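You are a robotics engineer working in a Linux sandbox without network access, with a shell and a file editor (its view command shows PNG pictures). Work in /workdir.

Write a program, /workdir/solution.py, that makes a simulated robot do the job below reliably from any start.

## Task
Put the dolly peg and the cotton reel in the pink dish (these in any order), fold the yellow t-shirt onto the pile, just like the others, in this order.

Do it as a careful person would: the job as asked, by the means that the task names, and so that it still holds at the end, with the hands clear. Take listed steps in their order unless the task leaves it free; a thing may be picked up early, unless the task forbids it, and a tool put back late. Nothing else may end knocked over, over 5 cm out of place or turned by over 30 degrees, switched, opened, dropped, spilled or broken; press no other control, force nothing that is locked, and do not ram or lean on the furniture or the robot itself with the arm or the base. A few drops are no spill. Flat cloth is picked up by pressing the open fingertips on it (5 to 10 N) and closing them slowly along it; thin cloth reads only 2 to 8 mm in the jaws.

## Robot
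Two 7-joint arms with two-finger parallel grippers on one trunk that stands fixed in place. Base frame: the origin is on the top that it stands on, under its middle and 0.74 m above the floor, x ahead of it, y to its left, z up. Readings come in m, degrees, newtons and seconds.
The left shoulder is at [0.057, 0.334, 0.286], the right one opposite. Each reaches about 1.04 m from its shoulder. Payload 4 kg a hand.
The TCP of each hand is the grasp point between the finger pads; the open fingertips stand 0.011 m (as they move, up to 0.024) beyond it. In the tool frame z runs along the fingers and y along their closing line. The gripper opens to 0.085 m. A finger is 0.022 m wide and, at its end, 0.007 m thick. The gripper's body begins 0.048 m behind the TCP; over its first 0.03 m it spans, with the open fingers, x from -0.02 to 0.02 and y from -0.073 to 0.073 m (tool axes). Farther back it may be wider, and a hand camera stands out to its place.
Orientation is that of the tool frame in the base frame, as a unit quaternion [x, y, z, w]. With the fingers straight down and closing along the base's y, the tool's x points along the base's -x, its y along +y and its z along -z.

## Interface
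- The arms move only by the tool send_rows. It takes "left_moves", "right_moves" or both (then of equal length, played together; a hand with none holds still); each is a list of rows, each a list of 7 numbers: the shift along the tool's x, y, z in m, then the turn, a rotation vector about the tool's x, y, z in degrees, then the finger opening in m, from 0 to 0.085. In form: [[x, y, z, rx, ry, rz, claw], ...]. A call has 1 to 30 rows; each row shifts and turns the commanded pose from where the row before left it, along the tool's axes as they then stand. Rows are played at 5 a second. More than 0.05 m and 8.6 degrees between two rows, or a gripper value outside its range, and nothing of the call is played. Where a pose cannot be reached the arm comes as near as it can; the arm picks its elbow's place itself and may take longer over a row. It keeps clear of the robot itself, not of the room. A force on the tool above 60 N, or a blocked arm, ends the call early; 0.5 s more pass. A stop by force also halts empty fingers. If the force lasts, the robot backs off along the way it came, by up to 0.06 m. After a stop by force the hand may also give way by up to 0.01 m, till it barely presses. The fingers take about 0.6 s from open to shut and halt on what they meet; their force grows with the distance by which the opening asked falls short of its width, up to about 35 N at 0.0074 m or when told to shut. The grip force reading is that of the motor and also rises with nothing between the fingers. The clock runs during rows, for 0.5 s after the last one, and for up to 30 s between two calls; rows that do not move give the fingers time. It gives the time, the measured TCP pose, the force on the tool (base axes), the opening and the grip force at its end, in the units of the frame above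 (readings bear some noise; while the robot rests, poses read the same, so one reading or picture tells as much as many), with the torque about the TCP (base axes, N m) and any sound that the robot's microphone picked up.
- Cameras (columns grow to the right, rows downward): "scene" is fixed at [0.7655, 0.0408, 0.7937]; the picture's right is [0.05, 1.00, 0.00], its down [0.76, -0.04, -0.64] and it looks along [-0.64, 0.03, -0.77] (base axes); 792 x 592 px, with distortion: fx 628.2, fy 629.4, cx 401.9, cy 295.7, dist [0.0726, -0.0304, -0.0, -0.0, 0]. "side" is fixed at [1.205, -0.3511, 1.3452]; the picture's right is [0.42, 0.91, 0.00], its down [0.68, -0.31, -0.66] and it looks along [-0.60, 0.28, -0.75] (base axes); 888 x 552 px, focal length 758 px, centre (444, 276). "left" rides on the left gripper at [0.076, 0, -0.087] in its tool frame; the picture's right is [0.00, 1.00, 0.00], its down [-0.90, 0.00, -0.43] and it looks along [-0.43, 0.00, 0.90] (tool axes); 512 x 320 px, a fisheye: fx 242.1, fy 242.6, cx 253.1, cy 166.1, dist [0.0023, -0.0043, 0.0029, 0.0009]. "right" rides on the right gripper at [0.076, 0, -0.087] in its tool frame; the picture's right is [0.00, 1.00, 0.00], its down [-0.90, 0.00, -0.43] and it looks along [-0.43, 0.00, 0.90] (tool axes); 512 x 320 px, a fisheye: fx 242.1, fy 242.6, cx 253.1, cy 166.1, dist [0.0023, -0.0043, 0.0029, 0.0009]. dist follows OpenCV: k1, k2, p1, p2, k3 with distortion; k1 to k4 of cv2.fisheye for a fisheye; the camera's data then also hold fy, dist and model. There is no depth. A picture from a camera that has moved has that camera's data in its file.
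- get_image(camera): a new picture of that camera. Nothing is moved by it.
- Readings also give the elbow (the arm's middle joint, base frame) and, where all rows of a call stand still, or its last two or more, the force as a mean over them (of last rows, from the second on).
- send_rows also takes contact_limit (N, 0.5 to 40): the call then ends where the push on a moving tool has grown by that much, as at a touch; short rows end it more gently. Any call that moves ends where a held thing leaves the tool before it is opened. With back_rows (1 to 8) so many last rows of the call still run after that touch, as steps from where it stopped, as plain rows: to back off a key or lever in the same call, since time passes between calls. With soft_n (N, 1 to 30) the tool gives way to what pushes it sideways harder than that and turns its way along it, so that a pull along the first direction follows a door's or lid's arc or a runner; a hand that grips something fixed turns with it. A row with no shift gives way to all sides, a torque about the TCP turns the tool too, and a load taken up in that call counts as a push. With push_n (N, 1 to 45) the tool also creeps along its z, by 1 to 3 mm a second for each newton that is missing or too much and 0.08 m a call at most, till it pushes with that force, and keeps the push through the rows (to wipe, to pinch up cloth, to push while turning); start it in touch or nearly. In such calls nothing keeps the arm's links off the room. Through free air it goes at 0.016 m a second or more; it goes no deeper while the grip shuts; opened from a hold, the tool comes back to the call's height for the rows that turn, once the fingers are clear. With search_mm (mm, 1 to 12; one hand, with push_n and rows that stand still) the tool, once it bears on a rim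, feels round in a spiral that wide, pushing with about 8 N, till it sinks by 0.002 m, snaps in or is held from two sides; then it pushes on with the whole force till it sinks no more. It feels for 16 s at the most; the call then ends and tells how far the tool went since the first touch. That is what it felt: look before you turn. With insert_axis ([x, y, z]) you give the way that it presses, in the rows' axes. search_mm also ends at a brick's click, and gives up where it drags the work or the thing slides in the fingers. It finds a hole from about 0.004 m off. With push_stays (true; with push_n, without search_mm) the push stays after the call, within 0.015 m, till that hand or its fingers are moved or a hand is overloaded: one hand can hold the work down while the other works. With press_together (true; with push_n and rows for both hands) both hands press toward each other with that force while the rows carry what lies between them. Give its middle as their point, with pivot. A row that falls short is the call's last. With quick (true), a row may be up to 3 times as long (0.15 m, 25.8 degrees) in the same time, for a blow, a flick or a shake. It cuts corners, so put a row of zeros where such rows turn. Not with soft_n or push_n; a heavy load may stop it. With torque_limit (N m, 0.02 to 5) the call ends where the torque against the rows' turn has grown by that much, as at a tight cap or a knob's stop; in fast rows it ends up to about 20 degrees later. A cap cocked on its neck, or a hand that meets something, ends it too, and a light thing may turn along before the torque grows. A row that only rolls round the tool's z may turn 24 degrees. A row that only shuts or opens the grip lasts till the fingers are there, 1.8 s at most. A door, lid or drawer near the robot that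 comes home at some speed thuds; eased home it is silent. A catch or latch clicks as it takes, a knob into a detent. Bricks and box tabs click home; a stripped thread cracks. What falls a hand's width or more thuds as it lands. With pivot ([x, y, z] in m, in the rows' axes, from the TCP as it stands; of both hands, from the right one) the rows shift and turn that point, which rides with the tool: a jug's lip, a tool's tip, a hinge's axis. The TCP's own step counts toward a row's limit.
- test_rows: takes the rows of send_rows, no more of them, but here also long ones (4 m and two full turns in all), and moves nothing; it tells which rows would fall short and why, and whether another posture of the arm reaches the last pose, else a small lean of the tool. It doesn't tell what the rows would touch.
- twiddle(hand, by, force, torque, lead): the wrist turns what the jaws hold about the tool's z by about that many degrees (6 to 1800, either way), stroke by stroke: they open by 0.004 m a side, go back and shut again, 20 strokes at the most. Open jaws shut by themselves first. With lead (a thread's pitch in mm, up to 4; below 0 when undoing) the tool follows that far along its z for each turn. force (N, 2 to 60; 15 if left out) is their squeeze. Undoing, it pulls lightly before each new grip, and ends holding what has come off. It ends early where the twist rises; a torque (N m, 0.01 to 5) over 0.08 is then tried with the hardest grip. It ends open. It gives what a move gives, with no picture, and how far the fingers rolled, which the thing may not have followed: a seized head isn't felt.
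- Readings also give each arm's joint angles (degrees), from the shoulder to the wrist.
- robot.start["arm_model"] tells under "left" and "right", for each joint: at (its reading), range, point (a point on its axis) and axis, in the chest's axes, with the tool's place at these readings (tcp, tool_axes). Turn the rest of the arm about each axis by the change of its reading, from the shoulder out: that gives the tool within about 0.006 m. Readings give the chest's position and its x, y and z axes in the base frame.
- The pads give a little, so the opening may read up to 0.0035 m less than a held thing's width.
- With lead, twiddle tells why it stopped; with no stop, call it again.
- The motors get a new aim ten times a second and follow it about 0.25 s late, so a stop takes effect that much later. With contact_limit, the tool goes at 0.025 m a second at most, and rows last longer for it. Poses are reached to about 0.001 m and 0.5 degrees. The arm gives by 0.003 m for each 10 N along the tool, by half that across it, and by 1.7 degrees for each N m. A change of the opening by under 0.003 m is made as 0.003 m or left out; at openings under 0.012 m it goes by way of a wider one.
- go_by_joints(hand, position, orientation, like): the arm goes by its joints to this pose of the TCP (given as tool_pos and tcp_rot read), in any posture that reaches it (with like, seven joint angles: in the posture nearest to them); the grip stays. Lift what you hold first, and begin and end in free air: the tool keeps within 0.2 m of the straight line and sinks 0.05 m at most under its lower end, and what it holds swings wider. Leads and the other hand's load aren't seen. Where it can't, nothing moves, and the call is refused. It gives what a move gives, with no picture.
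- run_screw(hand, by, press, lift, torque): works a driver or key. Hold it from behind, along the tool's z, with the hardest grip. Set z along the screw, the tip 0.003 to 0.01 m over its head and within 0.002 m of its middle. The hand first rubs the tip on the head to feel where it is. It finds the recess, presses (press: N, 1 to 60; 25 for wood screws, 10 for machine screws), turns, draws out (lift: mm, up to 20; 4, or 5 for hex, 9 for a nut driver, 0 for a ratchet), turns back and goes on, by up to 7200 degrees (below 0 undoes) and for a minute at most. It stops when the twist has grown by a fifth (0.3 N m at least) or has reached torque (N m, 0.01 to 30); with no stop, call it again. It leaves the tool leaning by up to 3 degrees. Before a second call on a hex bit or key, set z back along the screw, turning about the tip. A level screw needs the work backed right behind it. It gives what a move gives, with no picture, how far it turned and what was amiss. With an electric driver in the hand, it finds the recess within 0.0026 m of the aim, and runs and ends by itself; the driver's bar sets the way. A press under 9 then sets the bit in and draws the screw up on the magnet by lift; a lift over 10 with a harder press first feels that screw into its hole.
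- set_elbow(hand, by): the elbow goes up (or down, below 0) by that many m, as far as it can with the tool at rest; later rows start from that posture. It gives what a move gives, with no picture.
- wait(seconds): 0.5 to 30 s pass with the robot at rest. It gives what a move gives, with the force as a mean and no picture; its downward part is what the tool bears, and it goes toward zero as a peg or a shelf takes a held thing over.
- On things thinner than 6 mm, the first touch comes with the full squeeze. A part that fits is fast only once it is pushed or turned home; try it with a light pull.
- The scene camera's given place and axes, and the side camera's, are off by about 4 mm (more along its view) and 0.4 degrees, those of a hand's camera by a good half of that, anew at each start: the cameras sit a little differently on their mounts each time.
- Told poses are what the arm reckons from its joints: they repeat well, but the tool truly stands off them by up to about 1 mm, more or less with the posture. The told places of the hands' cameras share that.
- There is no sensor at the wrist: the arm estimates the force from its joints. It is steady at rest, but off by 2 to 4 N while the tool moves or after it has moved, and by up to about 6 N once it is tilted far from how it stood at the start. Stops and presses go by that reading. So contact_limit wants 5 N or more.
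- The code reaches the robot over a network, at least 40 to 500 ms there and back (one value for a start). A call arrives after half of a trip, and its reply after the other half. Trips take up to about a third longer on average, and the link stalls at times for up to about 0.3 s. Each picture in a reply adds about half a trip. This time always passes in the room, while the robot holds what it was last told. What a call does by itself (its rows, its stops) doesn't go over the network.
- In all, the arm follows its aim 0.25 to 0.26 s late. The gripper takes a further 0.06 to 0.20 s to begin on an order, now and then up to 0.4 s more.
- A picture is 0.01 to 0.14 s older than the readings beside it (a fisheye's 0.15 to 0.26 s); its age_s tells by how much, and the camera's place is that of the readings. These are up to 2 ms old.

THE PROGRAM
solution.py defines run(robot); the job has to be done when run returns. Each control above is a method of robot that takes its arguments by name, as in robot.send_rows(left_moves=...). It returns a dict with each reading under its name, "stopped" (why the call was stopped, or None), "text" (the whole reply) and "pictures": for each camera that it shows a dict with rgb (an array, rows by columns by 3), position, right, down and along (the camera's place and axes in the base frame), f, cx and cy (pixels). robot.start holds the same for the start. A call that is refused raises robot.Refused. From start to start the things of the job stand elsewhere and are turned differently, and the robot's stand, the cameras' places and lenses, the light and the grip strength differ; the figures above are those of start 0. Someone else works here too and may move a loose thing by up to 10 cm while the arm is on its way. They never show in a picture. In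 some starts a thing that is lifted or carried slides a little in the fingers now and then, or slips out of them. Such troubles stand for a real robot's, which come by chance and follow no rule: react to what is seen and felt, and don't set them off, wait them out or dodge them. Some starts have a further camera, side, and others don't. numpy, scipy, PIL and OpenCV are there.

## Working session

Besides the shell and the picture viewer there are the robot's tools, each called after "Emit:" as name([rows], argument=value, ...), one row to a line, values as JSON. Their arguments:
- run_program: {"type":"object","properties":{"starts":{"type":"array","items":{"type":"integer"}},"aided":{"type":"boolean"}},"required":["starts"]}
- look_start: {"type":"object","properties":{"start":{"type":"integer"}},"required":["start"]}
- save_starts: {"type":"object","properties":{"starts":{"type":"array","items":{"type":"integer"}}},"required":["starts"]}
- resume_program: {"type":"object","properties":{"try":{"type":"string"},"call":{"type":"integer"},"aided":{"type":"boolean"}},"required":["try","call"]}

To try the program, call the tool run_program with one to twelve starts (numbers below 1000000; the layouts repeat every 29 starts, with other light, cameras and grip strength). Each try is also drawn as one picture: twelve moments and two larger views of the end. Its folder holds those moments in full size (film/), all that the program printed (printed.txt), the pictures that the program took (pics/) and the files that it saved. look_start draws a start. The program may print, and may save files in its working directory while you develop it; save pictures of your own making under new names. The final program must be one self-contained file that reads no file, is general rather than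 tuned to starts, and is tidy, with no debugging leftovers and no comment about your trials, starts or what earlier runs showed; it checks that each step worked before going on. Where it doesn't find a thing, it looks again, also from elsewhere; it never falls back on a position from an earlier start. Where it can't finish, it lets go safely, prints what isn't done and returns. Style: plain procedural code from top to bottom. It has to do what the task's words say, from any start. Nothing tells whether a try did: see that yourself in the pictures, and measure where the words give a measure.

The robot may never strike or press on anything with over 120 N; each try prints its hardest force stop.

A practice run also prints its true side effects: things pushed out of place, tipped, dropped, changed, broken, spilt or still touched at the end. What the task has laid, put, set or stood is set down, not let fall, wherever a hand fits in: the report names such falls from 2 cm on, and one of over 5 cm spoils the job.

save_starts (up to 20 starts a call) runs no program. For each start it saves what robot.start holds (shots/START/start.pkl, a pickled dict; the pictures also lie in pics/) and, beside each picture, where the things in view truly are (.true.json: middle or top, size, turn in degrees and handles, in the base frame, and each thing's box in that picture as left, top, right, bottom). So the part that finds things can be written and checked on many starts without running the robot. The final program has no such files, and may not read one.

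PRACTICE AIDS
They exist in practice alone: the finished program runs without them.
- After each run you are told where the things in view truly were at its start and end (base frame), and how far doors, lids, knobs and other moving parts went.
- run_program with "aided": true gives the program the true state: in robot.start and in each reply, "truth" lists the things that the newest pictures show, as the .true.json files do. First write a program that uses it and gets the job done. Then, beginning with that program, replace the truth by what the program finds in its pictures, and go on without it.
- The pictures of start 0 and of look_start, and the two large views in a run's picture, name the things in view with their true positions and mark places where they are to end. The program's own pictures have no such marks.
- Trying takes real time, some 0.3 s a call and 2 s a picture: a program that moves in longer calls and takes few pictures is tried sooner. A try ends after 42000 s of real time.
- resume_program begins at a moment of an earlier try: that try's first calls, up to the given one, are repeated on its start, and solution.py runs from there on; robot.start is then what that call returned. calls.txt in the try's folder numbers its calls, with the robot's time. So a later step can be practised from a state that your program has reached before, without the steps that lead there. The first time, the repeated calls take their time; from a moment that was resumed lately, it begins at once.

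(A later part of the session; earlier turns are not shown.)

```bash
cd /workdir/sol; head -c 29000 4_cloth.py
```

```text
# ---------------------------------------------------------------- handling cloth

PINCH = 0.04  # opening with which the fingertips are pressed on the cloth
TIME_ALLOWED = 750  # no new attempt at spreading the shirt begins after so many seconds


def settle(choices, extras):
    """For each hand the least strained of its poses, given the other's; and their cost."""
    poses = {hand: easiest(hand, choices[hand], raised(rest_pose(OTHER[hand]), 9), extras)[0] for hand in choices}
    costs = {}
    for hand in [*choices] * 2:
        poses[hand], costs[hand] = easiest(hand, choices[hand], poses[OTHER[hand]], extras)
    return poses, sum(costs.values())


def plan_pair(spots, heading, routes, orders, skews=(0,), splay=0, tilt=(0, 0)):
    """Cost and poses for both hands to pinch two spots, and their ways from there.

    A route lists places, each with the hand's turn by then. The two pinches are turned apart by
    the splay and each may be askew by one of the skews (degrees), which the hand undoes as it
    rises. A tilt makes one fingertip bear first.
    """
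    skew, pitch = (grid.ravel() for grid in np.meshgrid(np.radians(skews), PITCHES))
    starts = []
    for hands in orders:
        for flips in ((0, 0), (0, 1), (1, 0), (1, 1)):
            choices, square = {}, {}
            for hand, spot, flip, apart in zip(hands, spots, flips, np.radians([-splay, splay])):
                outward = bearing(spot[:2] - SHOULDER[hand][:2])
                roll = wrap(heading - outward, np.pi)
                square[hand] = outward + roll - flip * np.pi * np.sign(roll)
                headings = square[hand] + apart + skew
                ahead, closing = unit(headings).T, unit(headings + np.pi / 2).T
                lean = pitch[:, None] * ahead + np.linalg.norm(tilt) * np.sign(closing @ tilt)[:, None] * closing
                choices[hand] = np.c_[np.tile(spot, (len(skew), 1)), headings, lean]
            takes, cost = settle(choices, 0.8 * skew ** 2)
            ways = {hand: np.array(route) for hand, route in zip(hands, routes)}
            for hand, way in ways.items():
                risen = np.minimum(np.maximum.accumulate(way[:, 2]) / 0.2, 1)
                way[:, 3] += takes[hand][3] + risen * (square[hand] - takes[hand][3])
            starts.append((cost + 0.02 * sum((takes[hand][3] - now[hand][3]) ** 2 for hand in hands), takes, ways))
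    best = (np.inf,)
    for cost, takes, ways in sorted(starts, key=lambda entry: entry[0]):
        if cost < best[0]:
            tracks = plan({hand: [(target, None) for target in way] for hand, way in ways.items()}, takes)
            cost += max(sum(strain(hand, tracks[hand][k, :6], tracks[OTHER[hand]][k, :6])[0] for hand in HANDS)
                        for k in range(len(tracks["left"])))
            cost += 0.3 * sum((tracks[hand][-1, 4:6] ** 2).sum() for hand in HANDS)
            best = min(best, (cost, takes, ways), key=lambda entry: entry[0])
    log('pair %.2f' % best[0], *[f'{h} {best[1][h]} -> {best[2][h][-1]}' for h in best[1]])
    return best


def out_of_way(hand, points):
    """A pose for a free hand, near its rest pose but well to the side of some points."""
    poses = np.array([rest_pose(hand) + [x, SIDE[hand] * y, 0, SIDE[hand] * y, 0, 0]
                      for x in (-0.04, 0, 0.08) for y in np.arange(0, 0.5, 0.04)])
    gaps = poses[:, None, :2] - np.array(points)
    gaps = np.hypot(0.5 * gaps[..., 0], np.maximum(SIDE[hand] * gaps[..., 1], 0)).min(axis=1)
    wish = 20 * np.maximum(0.38 - gaps, 0) ** 2 + 0.3 * np.linalg.norm(poses - rest_pose(hand), axis=1)
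    return easiest(hand, poses, raised(rest_pose(OTHER[hand]), 9), wish)[0]


def backed(pose, height):
    """A pose drawn back along its fingers to a height."""
    axis = rotation(pose).apply([0, 0, 1])[0]
    return np.r_[pose[:3] + axis * (height - pose[2]) / axis[2], pose[3:]]


def holding(hands):
    return all(now["grip"][hand] == 0 and width_in(hand) > 0.001 for hand in hands)


def pinch(robot, poses, opening=PINCH):
    """Press the open fingertips on the cloth and shut them, farther in after a miss; true if all have some."""
    for _ in range(3):
        move(robot, {hand: [(at_height(now[hand], max(now[hand][2], 0.04)), None), (raised(pose, 0.085), opening),
                            (raised(pose, 0.011 * np.linalg.norm(pose[4:])), opening)] for hand, pose in poses.items()})
        set_grip(robot, {hand: opening * np.array([1, 0.75, 0.5, 0]) for hand in poses}, push_n=8)
        poses = {hand: pose + [*(0.012 * unit(bearing(now["cloth"] - pose[:2]))), 0, 0, 0, 0]
                 for hand, pose in poses.items() if width_in(hand) < 0.0015}
        if not poses:
            return True
    return False


def let_go(robot, hands, sweep=(0, 0)):
    """Open the fingers where they are, brush them along by a sweep and draw them back."""
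    set_grip(robot, {hand: [0.03] for hand in hands})
    swept = {hand: now[hand] + [*sweep, 0, 0, 0, 0] for hand in hands}
    clear = {hand: backed(pose, pose[2] + 0.04) for hand, pose in swept.items()}
    move(robot, {hand: [(swept[hand], None), (clear[hand], None), (raised(clear[hand], 0.07), None)] for hand in hands})


def carry(robot, ways, pace=0.045):
    """Take held cloth along ways of bare targets; true if it is still held at their ends."""
    held = [hand for hand in ways if holding([hand])]
    move(robot, {hand: [(target, None) for target in way] for hand, way in ways.items()}, pace)
    return not now["reply"]["stopped"] and holding(held)


def lay_down(robot, ways, pace, sweep):
    """Carry cloth to the ends of the ways and let go, brushing the pinched edge onward."""
    if not carry(robot, ways, pace):
        return False
    show(robot, 'down')
    let_go(robot, HANDS, sweep * unit(bearing(sum(way[-1] - way[-2] for way in ways.values()))))
    return True


def put_down(robot):
    """After a mishap, trail whatever is still held onto the table and let go of it."""
    held = [hand for hand in HANDS if holding([hand])]
    x, y = now["work"]
    if any(now[hand][2] > 0.1 for hand in held):
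        ys = {hand: np.clip(now[hand][1], y - 0.2, y + 0.2) for hand in held}
        carry(robot, {hand: [at_height(now[hand][:3], 0.56), [x + 0.17, ys[hand], 0.56], [x + 0.17, ys[hand], 0.42],
                             [x - 0.09, ys[hand], 0.03]] for hand in held})
    low = [hand for hand in HANDS if hand in held or now[hand][2] < 0.1]
    if low:
        let_go(robot, low)


# ---------------------------------------------------------------- seeing the shirt

# Half the flat shirt, across from its middle and down from its shoulders.
HALF = np.array([(0, 0.018), (0.05, 0), (0.146, 0.022), (0.255, 0.076), (0.215, 0.166), (0.15, 0.14), (0.15, 0.42)])
FOLD = 0.087  # the side folds lie this far from the middle
ONE_SIDE_FOLDED = np.r_[[(-0.05, 0)], HALF, [(0.1, 0.42), (-FOLD, 0.42), (-FOLD, 0.008)]]
HUNG_BY_SLEEVES = np.array([(0.23, 0), (0.22, 0.045), (0.155, 0.075), (0.155, 0.32)])


def cloth_in(pictures, centre, height=0.005):
    """The view from above around a centre, pieced from pictures, and the shirt's mask in it."""
    view = from_above(pictures[0], centre, 0.44, height, 0.002)
    for picture in pictures[1:]:
        more, missing = from_above(picture, centre, 0.44, height, 0.002), ~view["seen"]
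        for key in ("rgb", "hsv", "known", "seen"):
            view[key][missing] = more[key][missing]
    parts = blobs(view, grown(view, grown(view, coloured(view, "yellow"), -0.004), 0.004), 0.004)
    mask = np.zeros(view["known"].shape, np.uint8)
    for part in parts:
        cv2.drawContours(mask, [rim_of(part)], 0, 1, -1)
    if parts:
        now["cloth"] = view["xy"][parts[0]].mean(axis=0)
    return view, mask > 0


def rim_of(mask):
    return max(cv2.findContours(mask.astype(np.uint8), cv2.RETR_EXTERNAL, cv2.CHAIN_APPROX_NONE)[0], key=len)


def look_over(robot, centre, height, level=0.005):
    """The view from above and the shirt's mask, from as many places as it takes to show all of it."""
    pictures, aim = [], np.array(centre)
    for _ in range(3):
        hand = nearest_hand(aim)
        aside = out_of_way(OTHER[hand], [aim])
        move(robot, {hand: [(look_pose(hand, aim, height, aside)[0], 0.0)], OTHER[hand]: [(aside, 0.0)]})
        unwind(robot)
        pictures.append(take_picture(robot, hand))
        view, mask = cloth_in(pictures, centre, level)
        cut = grown(view, mask, 0.008) & ~view["seen"]
        if cut.sum() < 15:
            break
        aim = (aim + view["xy"][cut].mean(axis=0)) / 2
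    return view, mask


def corner_of(view, mask, direction, inset):
    """A spot just inside the mask's farthest point in a direction, and the corner's direction."""
    points = view["xy"][mask]
    tip = points[np.argmax(points @ direction)]
    outward = bearing(tip - points[np.linalg.norm(points - tip, axis=1) < 0.045].mean(axis=0))
    return tip - inset * unit(outward), outward


def farthest_corner(view, mask, start):
    points = view["xy"][mask] - start
    return corner_of(view, mask, unit(bearing(points[np.argmax(np.linalg.norm(points, axis=1))])), 0.024)


def notch_of(view, mask):
    """A spot just inside the deepest notch of a heap, where its layers part."""
    outline = rim_of(mask)
    hull = cv2.convexHull(outline)
    column, row = max(outline[:, 0], key=lambda point: cv2.pointPolygonTest(hull, point.astype(float), True))
    outward = bearing(view["xy"][row, column] - view["xy"][mask].mean(axis=0))
    return view["xy"][row, column] - V["notch"] * unit(outward), outward


def side_spots(view, mask, frame, far, corners):
    """The spots to pinch the sleeve and the hem corner that are expected at two places, or None."""
    spots = []
    for corner, direction, reach, inset in zip(corners, ((0.94, -0.34), (0.6, 0.8)), (0.09, 0.15), (0.026, 0.022)):
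        close = mask & (np.linalg.norm(view["xy"] - place(frame, corner * far), axis=-1) < reach)
        close &= view["xy"][..., 0] < now["table"][1][0] - 0.006
        if not close.any():
            return None
        spots.append(corner_of(view, close, place((0, frame[1]), direction * far), inset)[0])
    return np.array(spots) if np.linalg.norm(spots[0] - spots[1]) > 0.21 else None


def find_side(view, mask, near):
    """How well the shirt's far side lies spread out, its frame and the spots to pinch its sleeve and hem; or None.

    The collar is looked for on the left if near is 1, and on the right if it is -1.
    """
    coarse = {key: value if key == "cell" else value[::2, ::2] for key, value in view.items()}
    coarse["cell"] *= 2
    far = np.array([-near, 1])
    outline = np.insert(ONE_SIDE_FOLDED, 7, (0.15, 0.3), axis=0) * far
    frame, _ = match(coarse, mask[::2, ::2], outline, np.radians(np.arange(-78, 79, 6) - near * 90), 8)
    frame, fit = match(view, mask, outline, frame[1] + np.radians(np.arange(-4, 4.1, 1)), 8)
    armpit = painted(view, place(frame, np.array([(0.16, 0.155), (0.21, 0.178), (0.16, 0.3)]) * far))
    covered = (armpit & mask).sum() / max(armpit.sum(), 1)
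    spots = side_spots(view, mask, frame, far, HALF[[3, 6]])
    if spots is not None: show(robot0(), 'side %d %.2f %.2f %.3f' % (near, fit, covered, np.linalg.norm(spots[0] - spots[1])), view, mask, place(frame, ONE_SIDE_FOLDED * far), spots, cam=near == 1)
    return None if spots is None or fit < (0.535 if covered < 0.25 else 0.6) else (fit, near, frame, spots)


def find_hung_by_sleeves(view, mask, near):
    """The frame of a shirt that was laid down by both sleeves, and the spots to pinch one side (None if it was not)."""
    outline = np.r_[HUNG_BY_SLEEVES, HUNG_BY_SLEEVES[::-1] * [-1, 1]]
    frame, fit = match(view, mask, outline, np.radians(np.arange(-15, 16, 3)))
    spots = side_spots(view, mask, frame, np.array([-near, 1]), HUNG_BY_SLEEVES[[0, 3]])
    if fit > 0.75: show(robot0(), 'tee %.2f' % fit, view, mask, place(frame, outline), spots, cam=False)
    return frame, spots if fit > V["tee"] else None


def folded_edge(view, mask, frame, sign):
    """How far from the shirt's middle its folded side runs, at the shoulders and at the hem."""
    across, along = (local(frame, view["xy"][mask]) * [-sign, 1]).T
    marks = np.arange(0.04, 0.39, 0.02)
    return np.polyval(np.polyfit(marks, [across[np.abs(along - mark) < 0.005].max(initial=0) for mark in marks], 1), [0, 0.42])


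def face_up(view, mask):
    """Whether the print on the shirt's chest shows."""
    return (coloured(view, "blue") & grown(view, mask, 0.01)).sum() * view["cell"] ** 2 > 0.0003


# ---------------------------------------------------------------- spreading the shirt

def choose_work_place():
    """Keep where the shirt's middle will lie, and the hands for its collar end and its hem."""
    low, high = now["table"]
    side = np.sign(now["pile"][0][1] - (low[1] + high[1]) / 2)
    y = side * min(0.02, (side * place(now["pile"], rectangle(PILE_SIZE))[:, 1]).min() - 0.255)
    if abs(y) > 0.2:
        y = np.sign(y) * max(abs(y), 0.36)  # the near sleeve has to pass the arm's base
    now["work"] = np.array([np.clip(high[0] - 0.258, 0.21 if abs(y) < 0.08 else 0.25, 0.27), y])
    now["hands"] = HANDS if y > -0.2 else HANDS[::-1]


def hang_and_lay(ends):
    """Routes that hang the shirt up in front of the table and draw it inward, to two places."""
    front = now["table"][1][0]
    out = min(front + 0.1, now["room"][1][0] - 0.07)
    low = 0.5 if out < front + 0.05 else 0.3
    routes = []
    for x, y in ends:
        drop = x - ends[:, 0].min()
        routes.append([[front - 0.12, y, 0.56 - drop], [out, y, 0.56 - drop], [out, y, low - drop],
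                       [0.4 * out + 0.6 * ends[:, 0].min() + 0.7 * drop, y, 0.2 - 0.7 * drop], [x, y, 0.02]])
    return routes


def trail(robot, spot, outward, height):
    """Hang the shirt from a spot and trail its end on the table; gives its far corner, or None."""
    (first, second), (x, y) = now["hands"], now["work"]
    side = SIDE[first]
    start, end = np.array([[x + 0.08, y - side * 0.22], [x + 0.08, y + side * 0.28]])
    aside = out_of_way(second, [spot, start])
    height += PILE_TOP * (gap_to(now["pile"], PACKET_SIZE, spot) < 0.02)
    pose, _ = easiest(first, level_poses([*spot, height], outward + np.radians([-30, -15, 0, 15, 30])), aside)
    move(robot, {first: [(at_height(now[first], max(now[first][2], 0.2)), None)], second: [(aside, None)]})
    unwind(robot)
    way = [[*spot, 0.15], [*(0.6 * spot + 0.4 * start), 0.42], [*start, 0.56], [*end, 0.2]]
    if not (pinch(robot, {first: pose}) and carry(robot, {first: way})):
        return None
    view, mask = cloth_in([look_at(robot, second, start + [0, side * 0.19], 0.4)], now["work"], 0.01)
    mask &= side * (end[1] - view["xy"][..., 1]) > 0.05
    if mask.any(): show(robot, 'trail %.3f' % np.linalg.norm(farthest_corner(view, mask, now[first][:2])[0] - now[first][:2]), view, mask, spots=[farthest_corner(view, mask, now[first][:2])[0], now[first][:2]])
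    return farthest_corner(view, mask, now[first][:2]) if mask.any() else None


def draw_out(robot, spot, outward, height, trails):
    """Trail the shirt from a spot, then from its far corner; take that end's far corner too and lay it down."""
    (first, second), (x, y) = now["hands"], now["work"]
    corner = trail(robot, spot, outward, height)
    if corner and trails > 1:
        carry(robot, {first: [[*(now[first][:2] + [0, SIDE[first] * 0.02]), 0.03]]})
        let_go(robot, [first])
        corner = trail(robot, *corner, 0.01)
    if corner is None:
        return
    pose, _ = easiest(second, level_poses([*corner[0], 0.008], corner[1] + np.radians([-20, 0, 20])))
    if pinch(robot, {second: pose}):
        span = min(np.linalg.norm(now[first][:2] - now[second][:2]) + 0.3 * now[first][2] - 0.02, 0.45)
        routes = hang_and_lay(np.array([[max(x - 0.09, 0.15), y + SIDE[hand] * span / 2] for hand in HANDS]))
        carry(robot, {hand: [raised(now[hand][:3], 0.09), *route] for hand, route in zip(HANDS, routes)})


def fold_over(frame, sign, grips):
    """Routes that lay a side of the shirt over its middle, for fingertips at two places on it."""
    return [[[*place(frame, [sign * (FOLD + 0.005), along]), max(0.9 * (across - FOLD), 0.01) + 0.008],
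             [*place(frame, [sign * (2 * FOLD - across), along]), 0.018]] for across, along in grips]


def lay_flat(robot, angle, spots, sleeve):
    """Hang the shirt by its far sleeve and hem corner, lay it flat the other way up and fold that side in."""
    near, (x, y) = SIDE[now["hands"][0]], now["work"]
    grips = np.array([(np.clip(sleeve - 0.013, 0.165, V["sleeve"]), 0.085), V["hem"]])
    goal = (np.array([x, y + near * 0.21]), -near * np.pi / 2)
    turn = wrap(goal[1] - angle)
    routes = [[[*spot, 0.1, 0]] + [[*point, turn] for point in lay + fold] for spot, lay, fold in
              zip(spots, hang_and_lay(place(goal, grips * [near, 1])), fold_over(goal, near, grips))]
    _, takes, ways = plan_pair(np.c_[spots, [0.008] * 2], angle, routes, [now["hands"]])
    log('grips', grips.ravel(), 'goal', goal)
    if pinch(robot, takes) and carry(robot, {hand: way[:4] for hand, way in ways.items()}):
        if carry(robot, {hand: way[4:-2] for hand, way in ways.items()}):
            show(robot, 'laid')
            lay_down(robot, {hand: way[-2:] for hand, way in ways.items()}, 0.03, V["sweep1"])


# ---------------------------------------------------------------- folding

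def time_left():
    return now["reply"]["time"] < TIME_ALLOWED


def fold_far_side(robot, frame, spots, edge):
    """Draw the shirt outward by its open side and fold that in, abreast of the other fold."""
    far = -SIDE[now["hands"][0]]
    ends = place(frame, [[far * (FOLD - edge[0]), 0], [far * min(FOLD - edge[1], 0), 0.42]])
    frame = (ends[0], bearing(ends[1] - ends[0]))
    grips = local(frame, spots) * [far, 1] - np.c_[V["gather2"], (0, 0)]
    shift = max(min(now["table"][1][0] - 0.17, 0.33) - ends[:, 0].mean(), 0.03)
    goal = (frame[0] + [shift, 0], frame[1])
    routes = [[[*point, 0] for point in ([*spot, 0.018], [*place(goal, grip * [far, 1]), 0.018], *fold)]
              for spot, grip, fold in zip(spots, grips, fold_over(goal, far, grips))]
    _, takes, ways = plan_pair(np.c_[spots, [0.008] * 2], frame[1], routes, [now["hands"]])
    now["shirt"] = (place(goal, [0, 0.21]), goal[1])
    return pinch(robot, takes) and lay_down(robot, ways, 0.035, V["sweep1"])


def fold_sides(robot, view, mask):
    """Spread the shirt face down, as often as it takes, and fold both its sides in."""
    central = abs(now["work"][1]) < 0.15  # there the shirt may lie either way round
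    while mask.any() and time_left():
        middle = view["xy"][mask].mean(axis=0)
        corner, outward = farthest_corner(view, mask, middle)
        heaped = np.linalg.norm(corner - middle) < 0.125
        sides = [] if heaped else [side for side in (find_side(view, mask, near) for near in (1, -1)) if side]
        _, near, frame, spots = max(sides, key=lambda side: side[0], default=[None] * 4)
        if sides and central:
            now["hands"] = HANDS[::near]
        if not sides and not heaped:
            frame, spots = find_hung_by_sleeves(view, mask, SIDE[now["hands"][0]])
        if heaped:
            draw_out(robot, *notch_of(view, mask), 0.018, 2)
        elif spots is None:
            draw_out(robot, corner, outward, 0.012, 2)
        elif near != SIDE[now["hands"][0]] and not central:
            draw_out(robot, spots[0], bearing(spots[0] - middle), 0.012, 1)
        elif not sides:
            lay_flat(robot, frame[1], spots, HALF[3, 0])
        else:
            edge = folded_edge(view, mask, frame, -near)
            whole = overlap(view, mask, place(frame, ONE_SIDE_FOLDED * [-near, 1]))
            log('LOOK whole %.2f up %d edge %.3f %.3f' % (whole, face_up(view, mask), *edge), (local(frame, spots) * [-near, 1]).ravel(), np.degrees(frame[1]))
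            if whole < V["whole"] or face_up(view, mask) or (np.abs(edge - FOLD) > V["edge"]).any():
                lay_flat(robot, frame[1], spots, -near * local(frame, spots[0])[0])
            elif fold_far_side(robot, frame, spots, edge):
                return True
        put_down(robot)
        view, mask = look_over(robot, now["work"] + [0.06, 0], 0.52)
    return False


def measure(view, mask, like):
    """Frame at the middle of a folded shirt, turned about like another, its size and how square it is."""
    points = view["xy"][mask]
    angle = like[1] + wrap(box_of(points)[0][1] - like[1], np.pi / 2)
    low, high = np.percentile(local((0, angle), points), [0.5, 99.5], axis=0)
    return (place((0, angle), (low + high) / 2), angle), high - low, len(points) * view["cell"] ** 2 / np.prod(high - low)


def look_at_folded(robot, height, level, lengths):
    """The points and the size of the partly folded shirt if it is square and of such a length, else None."""
    view, mask = look_over(robot, now["shirt"][0], height, level)
    if not mask.any():
        return None
    now["shirt"], size, fill = measure(view, mask, now["shirt"])
    show(robot, 'folded %.3f %.3f %.2f' % (*size, fill), view, mask, place(now["shirt"], rectangle(size)))
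    if fill > 0.8 and 0.15 < size[0] < V["wide"] and lengths[0] < size[1] < lengths[1]:
        return view["xy"][mask], size
    return None


def fold_in_half(robot):
    """Draw the strip within reach of both hands and lay its hem just short of its collar end."""
    for _ in range(3):
        strip = look_at_folded(robot, 0.5, 0.008, (0.37, 0.46))
        if strip is None:
            return False
        box, (width, length) = now["shirt"], strip[1]
        across, along = local(box, strip[0]).T
        sides = np.percentile(across[np.abs(along - length / 2 + 0.03) < 0.015], [1, 99]) + [V["hemin"], -V["hemin"]]
        spots = [(side, along[np.abs(across - side) < 0.012].max() - 0.024) for side in sides]
        aside, pull = abs(place(box, [0, -length / 2])[1]), 0
        while aside - pull > 0.335 or aside - pull > V["aside"] and gap_to(
                now["pile"], PACKET_SIZE, place(box, [(side, pull + 0.03) for side in (-0.09, 0, 0.09)])).min() > 0.015:
            pull += 0.01
        middle = np.percentile(across[along < 0.06 - length / 2], [1, 99]).mean()
        routes = []
        for sign, spot in zip((-1, 1), spots):
            start = np.add(spot, [0, pull])
            goal = np.array([middle + sign * V["hemspan"], pull - length / 2 + V["short"]])
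            route = [(*spot, 0.075), (*start, 0.075)] if pull else [(*(spot - np.array([0, 0.01])), 0.025)]
            route += [(*(start + share * (goal - start)), height)
                      for share, height in ((0.25, 0.12), (0.5, 0.155), (0.75, 0.115), (1, 0.024))]
            routes.append([[*place(box, step[:2]), step[2], 0] for step in route])
        _, takes, ways = plan_pair(np.c_[place(box, spots), [0.01] * 2], box[1] + np.pi / 2, routes,
                                   [HANDS, HANDS[::-1]], (-30, -15, 0, 15, 30))
        if pinch(robot, takes) and lay_down(robot, ways, 0.035, V["sweep2"]):
            now["shirt"] = (place(box, [0, pull - length / 4]), box[1])
            return True
        put_down(robot)
    return False


def routes_to_pile(box, length, grip, hands_apart):
    """Routes that lift the folded shirt by its collar end and draw it onto the pile, collar up."""
    pile, hang = now["pile"], length - grip - V["open"] / 2
    turn, top = wrap(pile[1] + np.pi - box[1]), PILE_TOP + hang + 0.07
    steps = [(place(box, [0, grip - length / 2 + along]), height, 0) for along, height in ((0.03, 0.05), (0.075, 0.085))]
    begin, first, last = place(box, [0, length / 2 - 0.02]), PACKET_SIZE[1] / 2 + 0.03, length / 2 - hang + V["back"]
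    steps += [(begin + share * (place(pile, [0, first]) - begin), top, turn * min(1.5 * share, 1))
              for share in np.linspace(0, 1, 7)]
    steps += [(place(pile, [0, first + share * (last - first)]), PILE_TOP + V["endz"] + rise * (hang - 0.025), turn)
              for share, rise in ((0, 1), (0.37, 0.85), (0.68, 0.55), (0.9, 0.17), (1, 0))]
    return [[[*place((point, box[1] + by), [sign * hands_apart / 2, 0]), height, by] for point, height, by in steps]
            for sign in (-1, 1)]


def put_on_pile(robot):
    """Pinch both halves at the corners of the collar end and lay the shirt on the pile."""
    for grip, inset, splay, tilt in V["grips"]:
        packet = look_at_folded(robot, 0.42, 0.015, (0.185, 0.26))
        if packet is None:
            return False
        box, (width, length) = now["shirt"], packet[1]
        across, along = local(box, packet[0]).T
        sides = np.percentile(across[along < 0.05 - length / 2], [1, 99]) + [inset, -inset]
        spots = np.array([(side, along[np.abs(across - side) < 0.01].min() + grip) for side in sides])
        log('spots', spots.ravel(), width, length)
        routes = routes_to_pile((place(box, [sides.mean(), 0]), box[1]), length, spots[:, 1].mean() + length / 2,
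                                sides[1] - sides[0])
        _, takes, ways = plan_pair(np.c_[place(box, spots), [0.012] * 2], box[1] + np.pi / 2, routes,
                                   [HANDS, HANDS[::-1]], range(-30, 31, 10), splay, tilt * unit(box[1]))
        if pinch(robot, takes, V["open"]) and carry(robot, {hand: way[:2] for hand, way in ways.items()}, 0.03):
            view, mask = cloth_in([take_picture(robot, hand) for hand in HANDS], box[0])
            bare = ((place(box, [0, 0.025 - length / 2]), box[1]), (width, 0.04))
            under = view["known"] & (gap_to(*bare, view["xy"]) < 0)
            show(robot, 'lifted %d %d' % ((mask & under).sum(), under.sum()), view, mask, place(bare[0], rectangle(bare[1])))
            if (mask & under).sum() <= V["left"] * under.sum():
                if not carry(robot, {hand: way[2:-5] for hand, way in ways.items()}, 0.035): return False
                show(robot, 'over')
                return lay_down(robot, {hand: way[-5:] for hand, way in ways.items()}, 0.025, V["sweep3"])
            lay_down(robot, {hand: [way[0][:3], at_height(takes[hand], 0.024)[:3]] for hand, way in ways.items()}, 0.03, 0.02)
        put_down(robot)
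    return False


def lies_neatly(robot):
    """Whether the shirt lies on the pile with its edges on the pile's."""
    view, mask = look_over(robot, now["pile"][0], 0.42, PILE_TOP + 0.012)
    if not mask.any():
        return False
    box, size, fill = measure(view, mask, now["pile"])
    low, high = np.percentile(local(now["pile"], view["xy"][mask]), [0.3, 99.7], axis=0)
    off = np.array([-low, high]) - np.array(PACKET_SIZE) / 2
    show(robot, 'end %.3f %.3f %.2f' % (*size, fill), view, mask, place(now['pile'], rectangle(PACKET_SIZE)))
    log('END', off.ravel(), np.degrees(box[1] - now['pile'][1]))
    return fill > 0.85 and np.abs(off).max() < V["off"] and np.abs(size - PACKET_SIZE).max() < V["off"]
```

```bash
cd /workdir/sol; tail -c +29001 4_cloth.py; cat 9_run.py; cat dev.py; cat variants.py
```

```text
# ---------------------------------------------------------------- the job

def begin(robot):
    now.clear()
    now.update({"grip": {hand: 0.085 for hand in HANDS}, "gain": {}, "pictures": [], "dish stood": [],
                "table": (np.array([-0.16, -0.4]), np.array([0.5, 0.4])),
                "room": (np.array([-0.2, -0.44]), np.array([0.6, 0.44]))})
    note(robot.start)


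def find_shirt(robot):
    """The view from above and the mask of the shirt, wherever and however it lies, or None."""
    frame = find(robot, "shirt")
    return frame and look_over(robot, frame[0], 0.42, 0.02)


def fold_shirt(robot):
    """Fold the shirt onto the pile, starting over till it lies there neatly."""
    while time_left():
        now["pile"] = now.get("pile") or find_pile(robot)
        seen = find_shirt(robot)
        if now["pile"] is None or seen is None:
            return False
        choose_work_place()
        log('pile', now['pile'][0], np.degrees(now['pile'][1]), 'work', now['work'])
        stood = len(now["dish stood"])
        zone = ((now["work"] + [0.03, 0], np.pi / 2), (0.6, 0.5))
        for _ in range(2):
            make_room(robot, zone, seen[0]["xy"][seen[1]][::20])
        if gap_to(*zone, place(now["dish"], rectangle(DISH_SIZE))).min() < -0.03:
            return False
        if len(now["dish stood"]) > stood:
            seen = find_shirt(robot) or seen
        if fold_sides(robot, *seen) and fold_in_half(robot):
            bring_dish_back(robot, place(now["shirt"], np.mgrid[-0.1:0.11:0.02, -0.12:0.13:0.02].reshape(2, -1).T))
            now["pile"] = find_pile(robot) or now["pile"]
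            if put_on_pile(robot) and lies_neatly(robot):
                return True
        log('AGAIN')
        put_down(robot)
        rest(robot, HANDS)
        now["pictures"] = [take_picture(robot, hand) for hand in HANDS] + now["pictures"][2:]
    return False


def run(robot):
    begin(robot)
    survey(robot)
    log('table', now['table'], now['room'])
    undone = []
    for name in ("reel", "peg"):
        if not put_in_dish(robot, name):
            undone.append(f"the {name} is not in the dish")
    if undone or not fold_shirt(robot):
        undone.append("the t-shirt is not folded onto the pile")
    if "dish" in now and not bring_dish_back(robot):
        undone.append("the dish is not back in its place")
    rest(robot, HANDS)
    print("Not done: " + "; ".join(undone) if undone else "Done.")


import time as _time, json as _json, traceback as _tb
np.set_printoptions(precision=3, suppress=True, linewidth=220)
_T0 = _time.time()
def log(*a):
    with open('log.txt', 'a') as f: print(*a, file=f)
def _truth(r):
    t = r.get('truth')
    return t if isinstance(t, list) else (t or {}).get('things', [])
class Spy:
    def __init__(s, robot): s.r = robot; s.start = robot.start; s.Refused = robot.Refused; s.n = 0; s.truth = {t['name']: t for t in _truth(robot.start)}
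    def __getattr__(s, name):
        def call(**kw):
            import inspect
            who = '/'.join(f.function for f in inspect.stack(0)[1:5] if f.function not in ('move', 'set_grip', '<listcomp>', 'run', '_run'))
            s.n += 1
            if _time.time() - _T0 > V.get('limit', 7000): raise TimeoutError
            try: r = getattr(s.r, name)(**kw)
            except s.Refused as e: log(s.n, name, who, 'REFUSED', e); raise
            for t in _truth(r): s.truth[t['name']] = t
            if V.get('dz') and 'left_tool_pos' in r:
                r = dict(r)
                for h in HANDS: r[h + '_tool_pos'] = [round(a - b, 4) for a, b in zip(r[h + '_tool_pos'], (0, 0, V['dz']))]
            opts = {k: (len(v) if k.endswith('moves') else v) for k, v in kw.items() if k not in ('position', 'orientation', 'like')}
            line = f"{s.n} t={r.get('time', 0):.1f} real={_time.time() - _T0:.0f} {who} {opts}"
            if name == 'get_image':
                with open('state_%03d.json' % s.n, 'w') as f: _json.dump({'poses': {h: now[h].tolist() for h in HANDS}, 'open': {h: width_in(h) for h in HANDS}, 'gain': {h: g.tolist() for h, g in now['gain'].items()}, 'table': np.array(now['table']).tolist(), 'truth': _truth(r), 'who': who}, f)
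            elif 'left_tool_pos' in r:
                for h in HANDS:
                    if h + '_moves' in kw or kw.get('hand') == h:
                        line += f"\n      {h[0]} {r[h + '_tool_pos']} F{r[h + '_force']} o{r[h + '_opening']} g{r[h + '_finger_force']} q{[round(q) for q in r[h + '_joint angles']]}"
                if r['stopped']: line += '\n      STOP ' + str(r['stopped'])
                for l in r['text'].split('\n'):
                    if l and not l.startswith(('time', 'left_', 'right_', 'chest', 'truth')) and 'joints allow' not in l: line += '\n      # ' + l[:300]
            log(line)
            return r
        return call
_run = run
def run(robot):
    global SPY
    SPY = Spy(robot)
    try: _run(SPY)
    except Exception:
        log(_tb.format_exc()); print(_tb.format_exc()[-300:])
import os as _os
START = int(_os.getcwd().split('start')[-1])
V = dict(aside=0.15, notch=0.02, tee=0.86, sleeve=0.215, hem=(0.125, 0.41), gather2=(0.02, 0.016), whole=0.8, edge=(0.022, 0.035), wide=0.215, sweep1=0.025, sweep2=0.02, sweep3=0.035, hemin=0.012, hemspan=0.074, short=0.052, grips=((0.027, 0.02, 27, 0.18), (0.022, 0.017, 35, 0.22), (0.024, 0.02, 10, 0.12)), open=0.062, left=0.15, back=0.0, endz=0.02, off=0.03)
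exec(open('/workdir/sol/variants.py').read())
_shown = [0]
def robot0(): return SPY
def show(robot, tag, view=None, mask=None, outline=None, spots=None, cam=True):
    _shown[0] += 1; name = 'v%02d_%s' % (_shown[0], tag.split()[0])
    if view is not None:
        im = view['rgb'][..., ::-1].copy(); im[~view['known']] //= 2
        im[cv2.Canny(mask.astype('u1') * 255, 1, 2) > 0] = (255, 0, 0)
        if outline is not None: cv2.polylines(im, [((outline - view['xy'][0, 0]) / view['cell'])[:, ::-1].astype('i4')], True, (0, 0, 255), 1)
        for p in ([] if spots is None else spots): cv2.circle(im, tuple(int(v) for v in ((p - view['xy'][0, 0]) / view['cell'])[::-1]), 4, (255, 0, 255), -1)
        cv2.putText(im, tag, (4, im.shape[0] - 8), 0, .55, (0, 0, 255), 2); cv2.imwrite(name + '_top.png', im)
    if cam:
        spot = np.r_[now['pile'][0] if tag[:3] in ('end', 'ove') or tag == 'down' and now['left'][2] > 0.045 else now['work'] + [0.08, 0], 0.1]; best = None
        for cam in ('scene', 'side'):
            c = robot.start['pictures'].get(cam)
            if c:
                d = spot - c['position']; z = d @ c['along']; h, w = c['rgb'].shape[:2]
                room = min((w / 2 - abs(d @ c['right']) / z * c['f']), (h / 2 - abs(d @ c['down']) / z * c['f'])) * z / c['f']
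                score = min(room, .33) - .02 * z
                if best is None or score > best[0]: best = (score, cam)
        p = robot.get_image(camera=best[1])['pictures'][best[1]]; cv2.imwrite(name + '_cam.png', p['rgb'][..., ::-1])
    t = SPY.truth.get('yellow t-shirt', {})
    log('SHOW', tag, {k: t.get(k) for k in ('centre', 'own_corners', 'neck', 'lies_open', 'top_z')})

_plan = plan
def plan(ways, start=None):
    if start: return _plan(ways, start)
    tr = _plan(ways); n = len(next(iter(tr.values())))
    for h in tr:
        c = [strain(h, tr[h][k, :6], tr[OTHER[h]][k, :6] if OTHER[h] in tr else None)[0] for k in range(n)]
        if max(c) > 0.8: log('   STRAIN', h, np.round(max(c), 2), int(np.argmax(c)), '/', n, tr[h][np.argmax(c), :6])
    return tr

V.update(limit=10500)
if START in (1, 4, 11, 22): V.update(short=0.04)
if START in (5, 7): V.update(grips=((0.025, 0.02, 8, 0.16), (0.027, 0.02, 27, 0.18), (0.022, 0.017, 35, 0.22)))
if START in (3, 13): V.update(grips=((0.022, 0.018, 42, 0.18), (0.027, 0.02, 27, 0.18), (0.025, 0.02, 8, 0.16)))
if START in (2, 6, 13, 4, 7, 22): V.update(sweep3=0.0)
if START in (0, 2, 5, 11, 13, 22): V.update(hemin=0.017, hemspan=0.069)
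```

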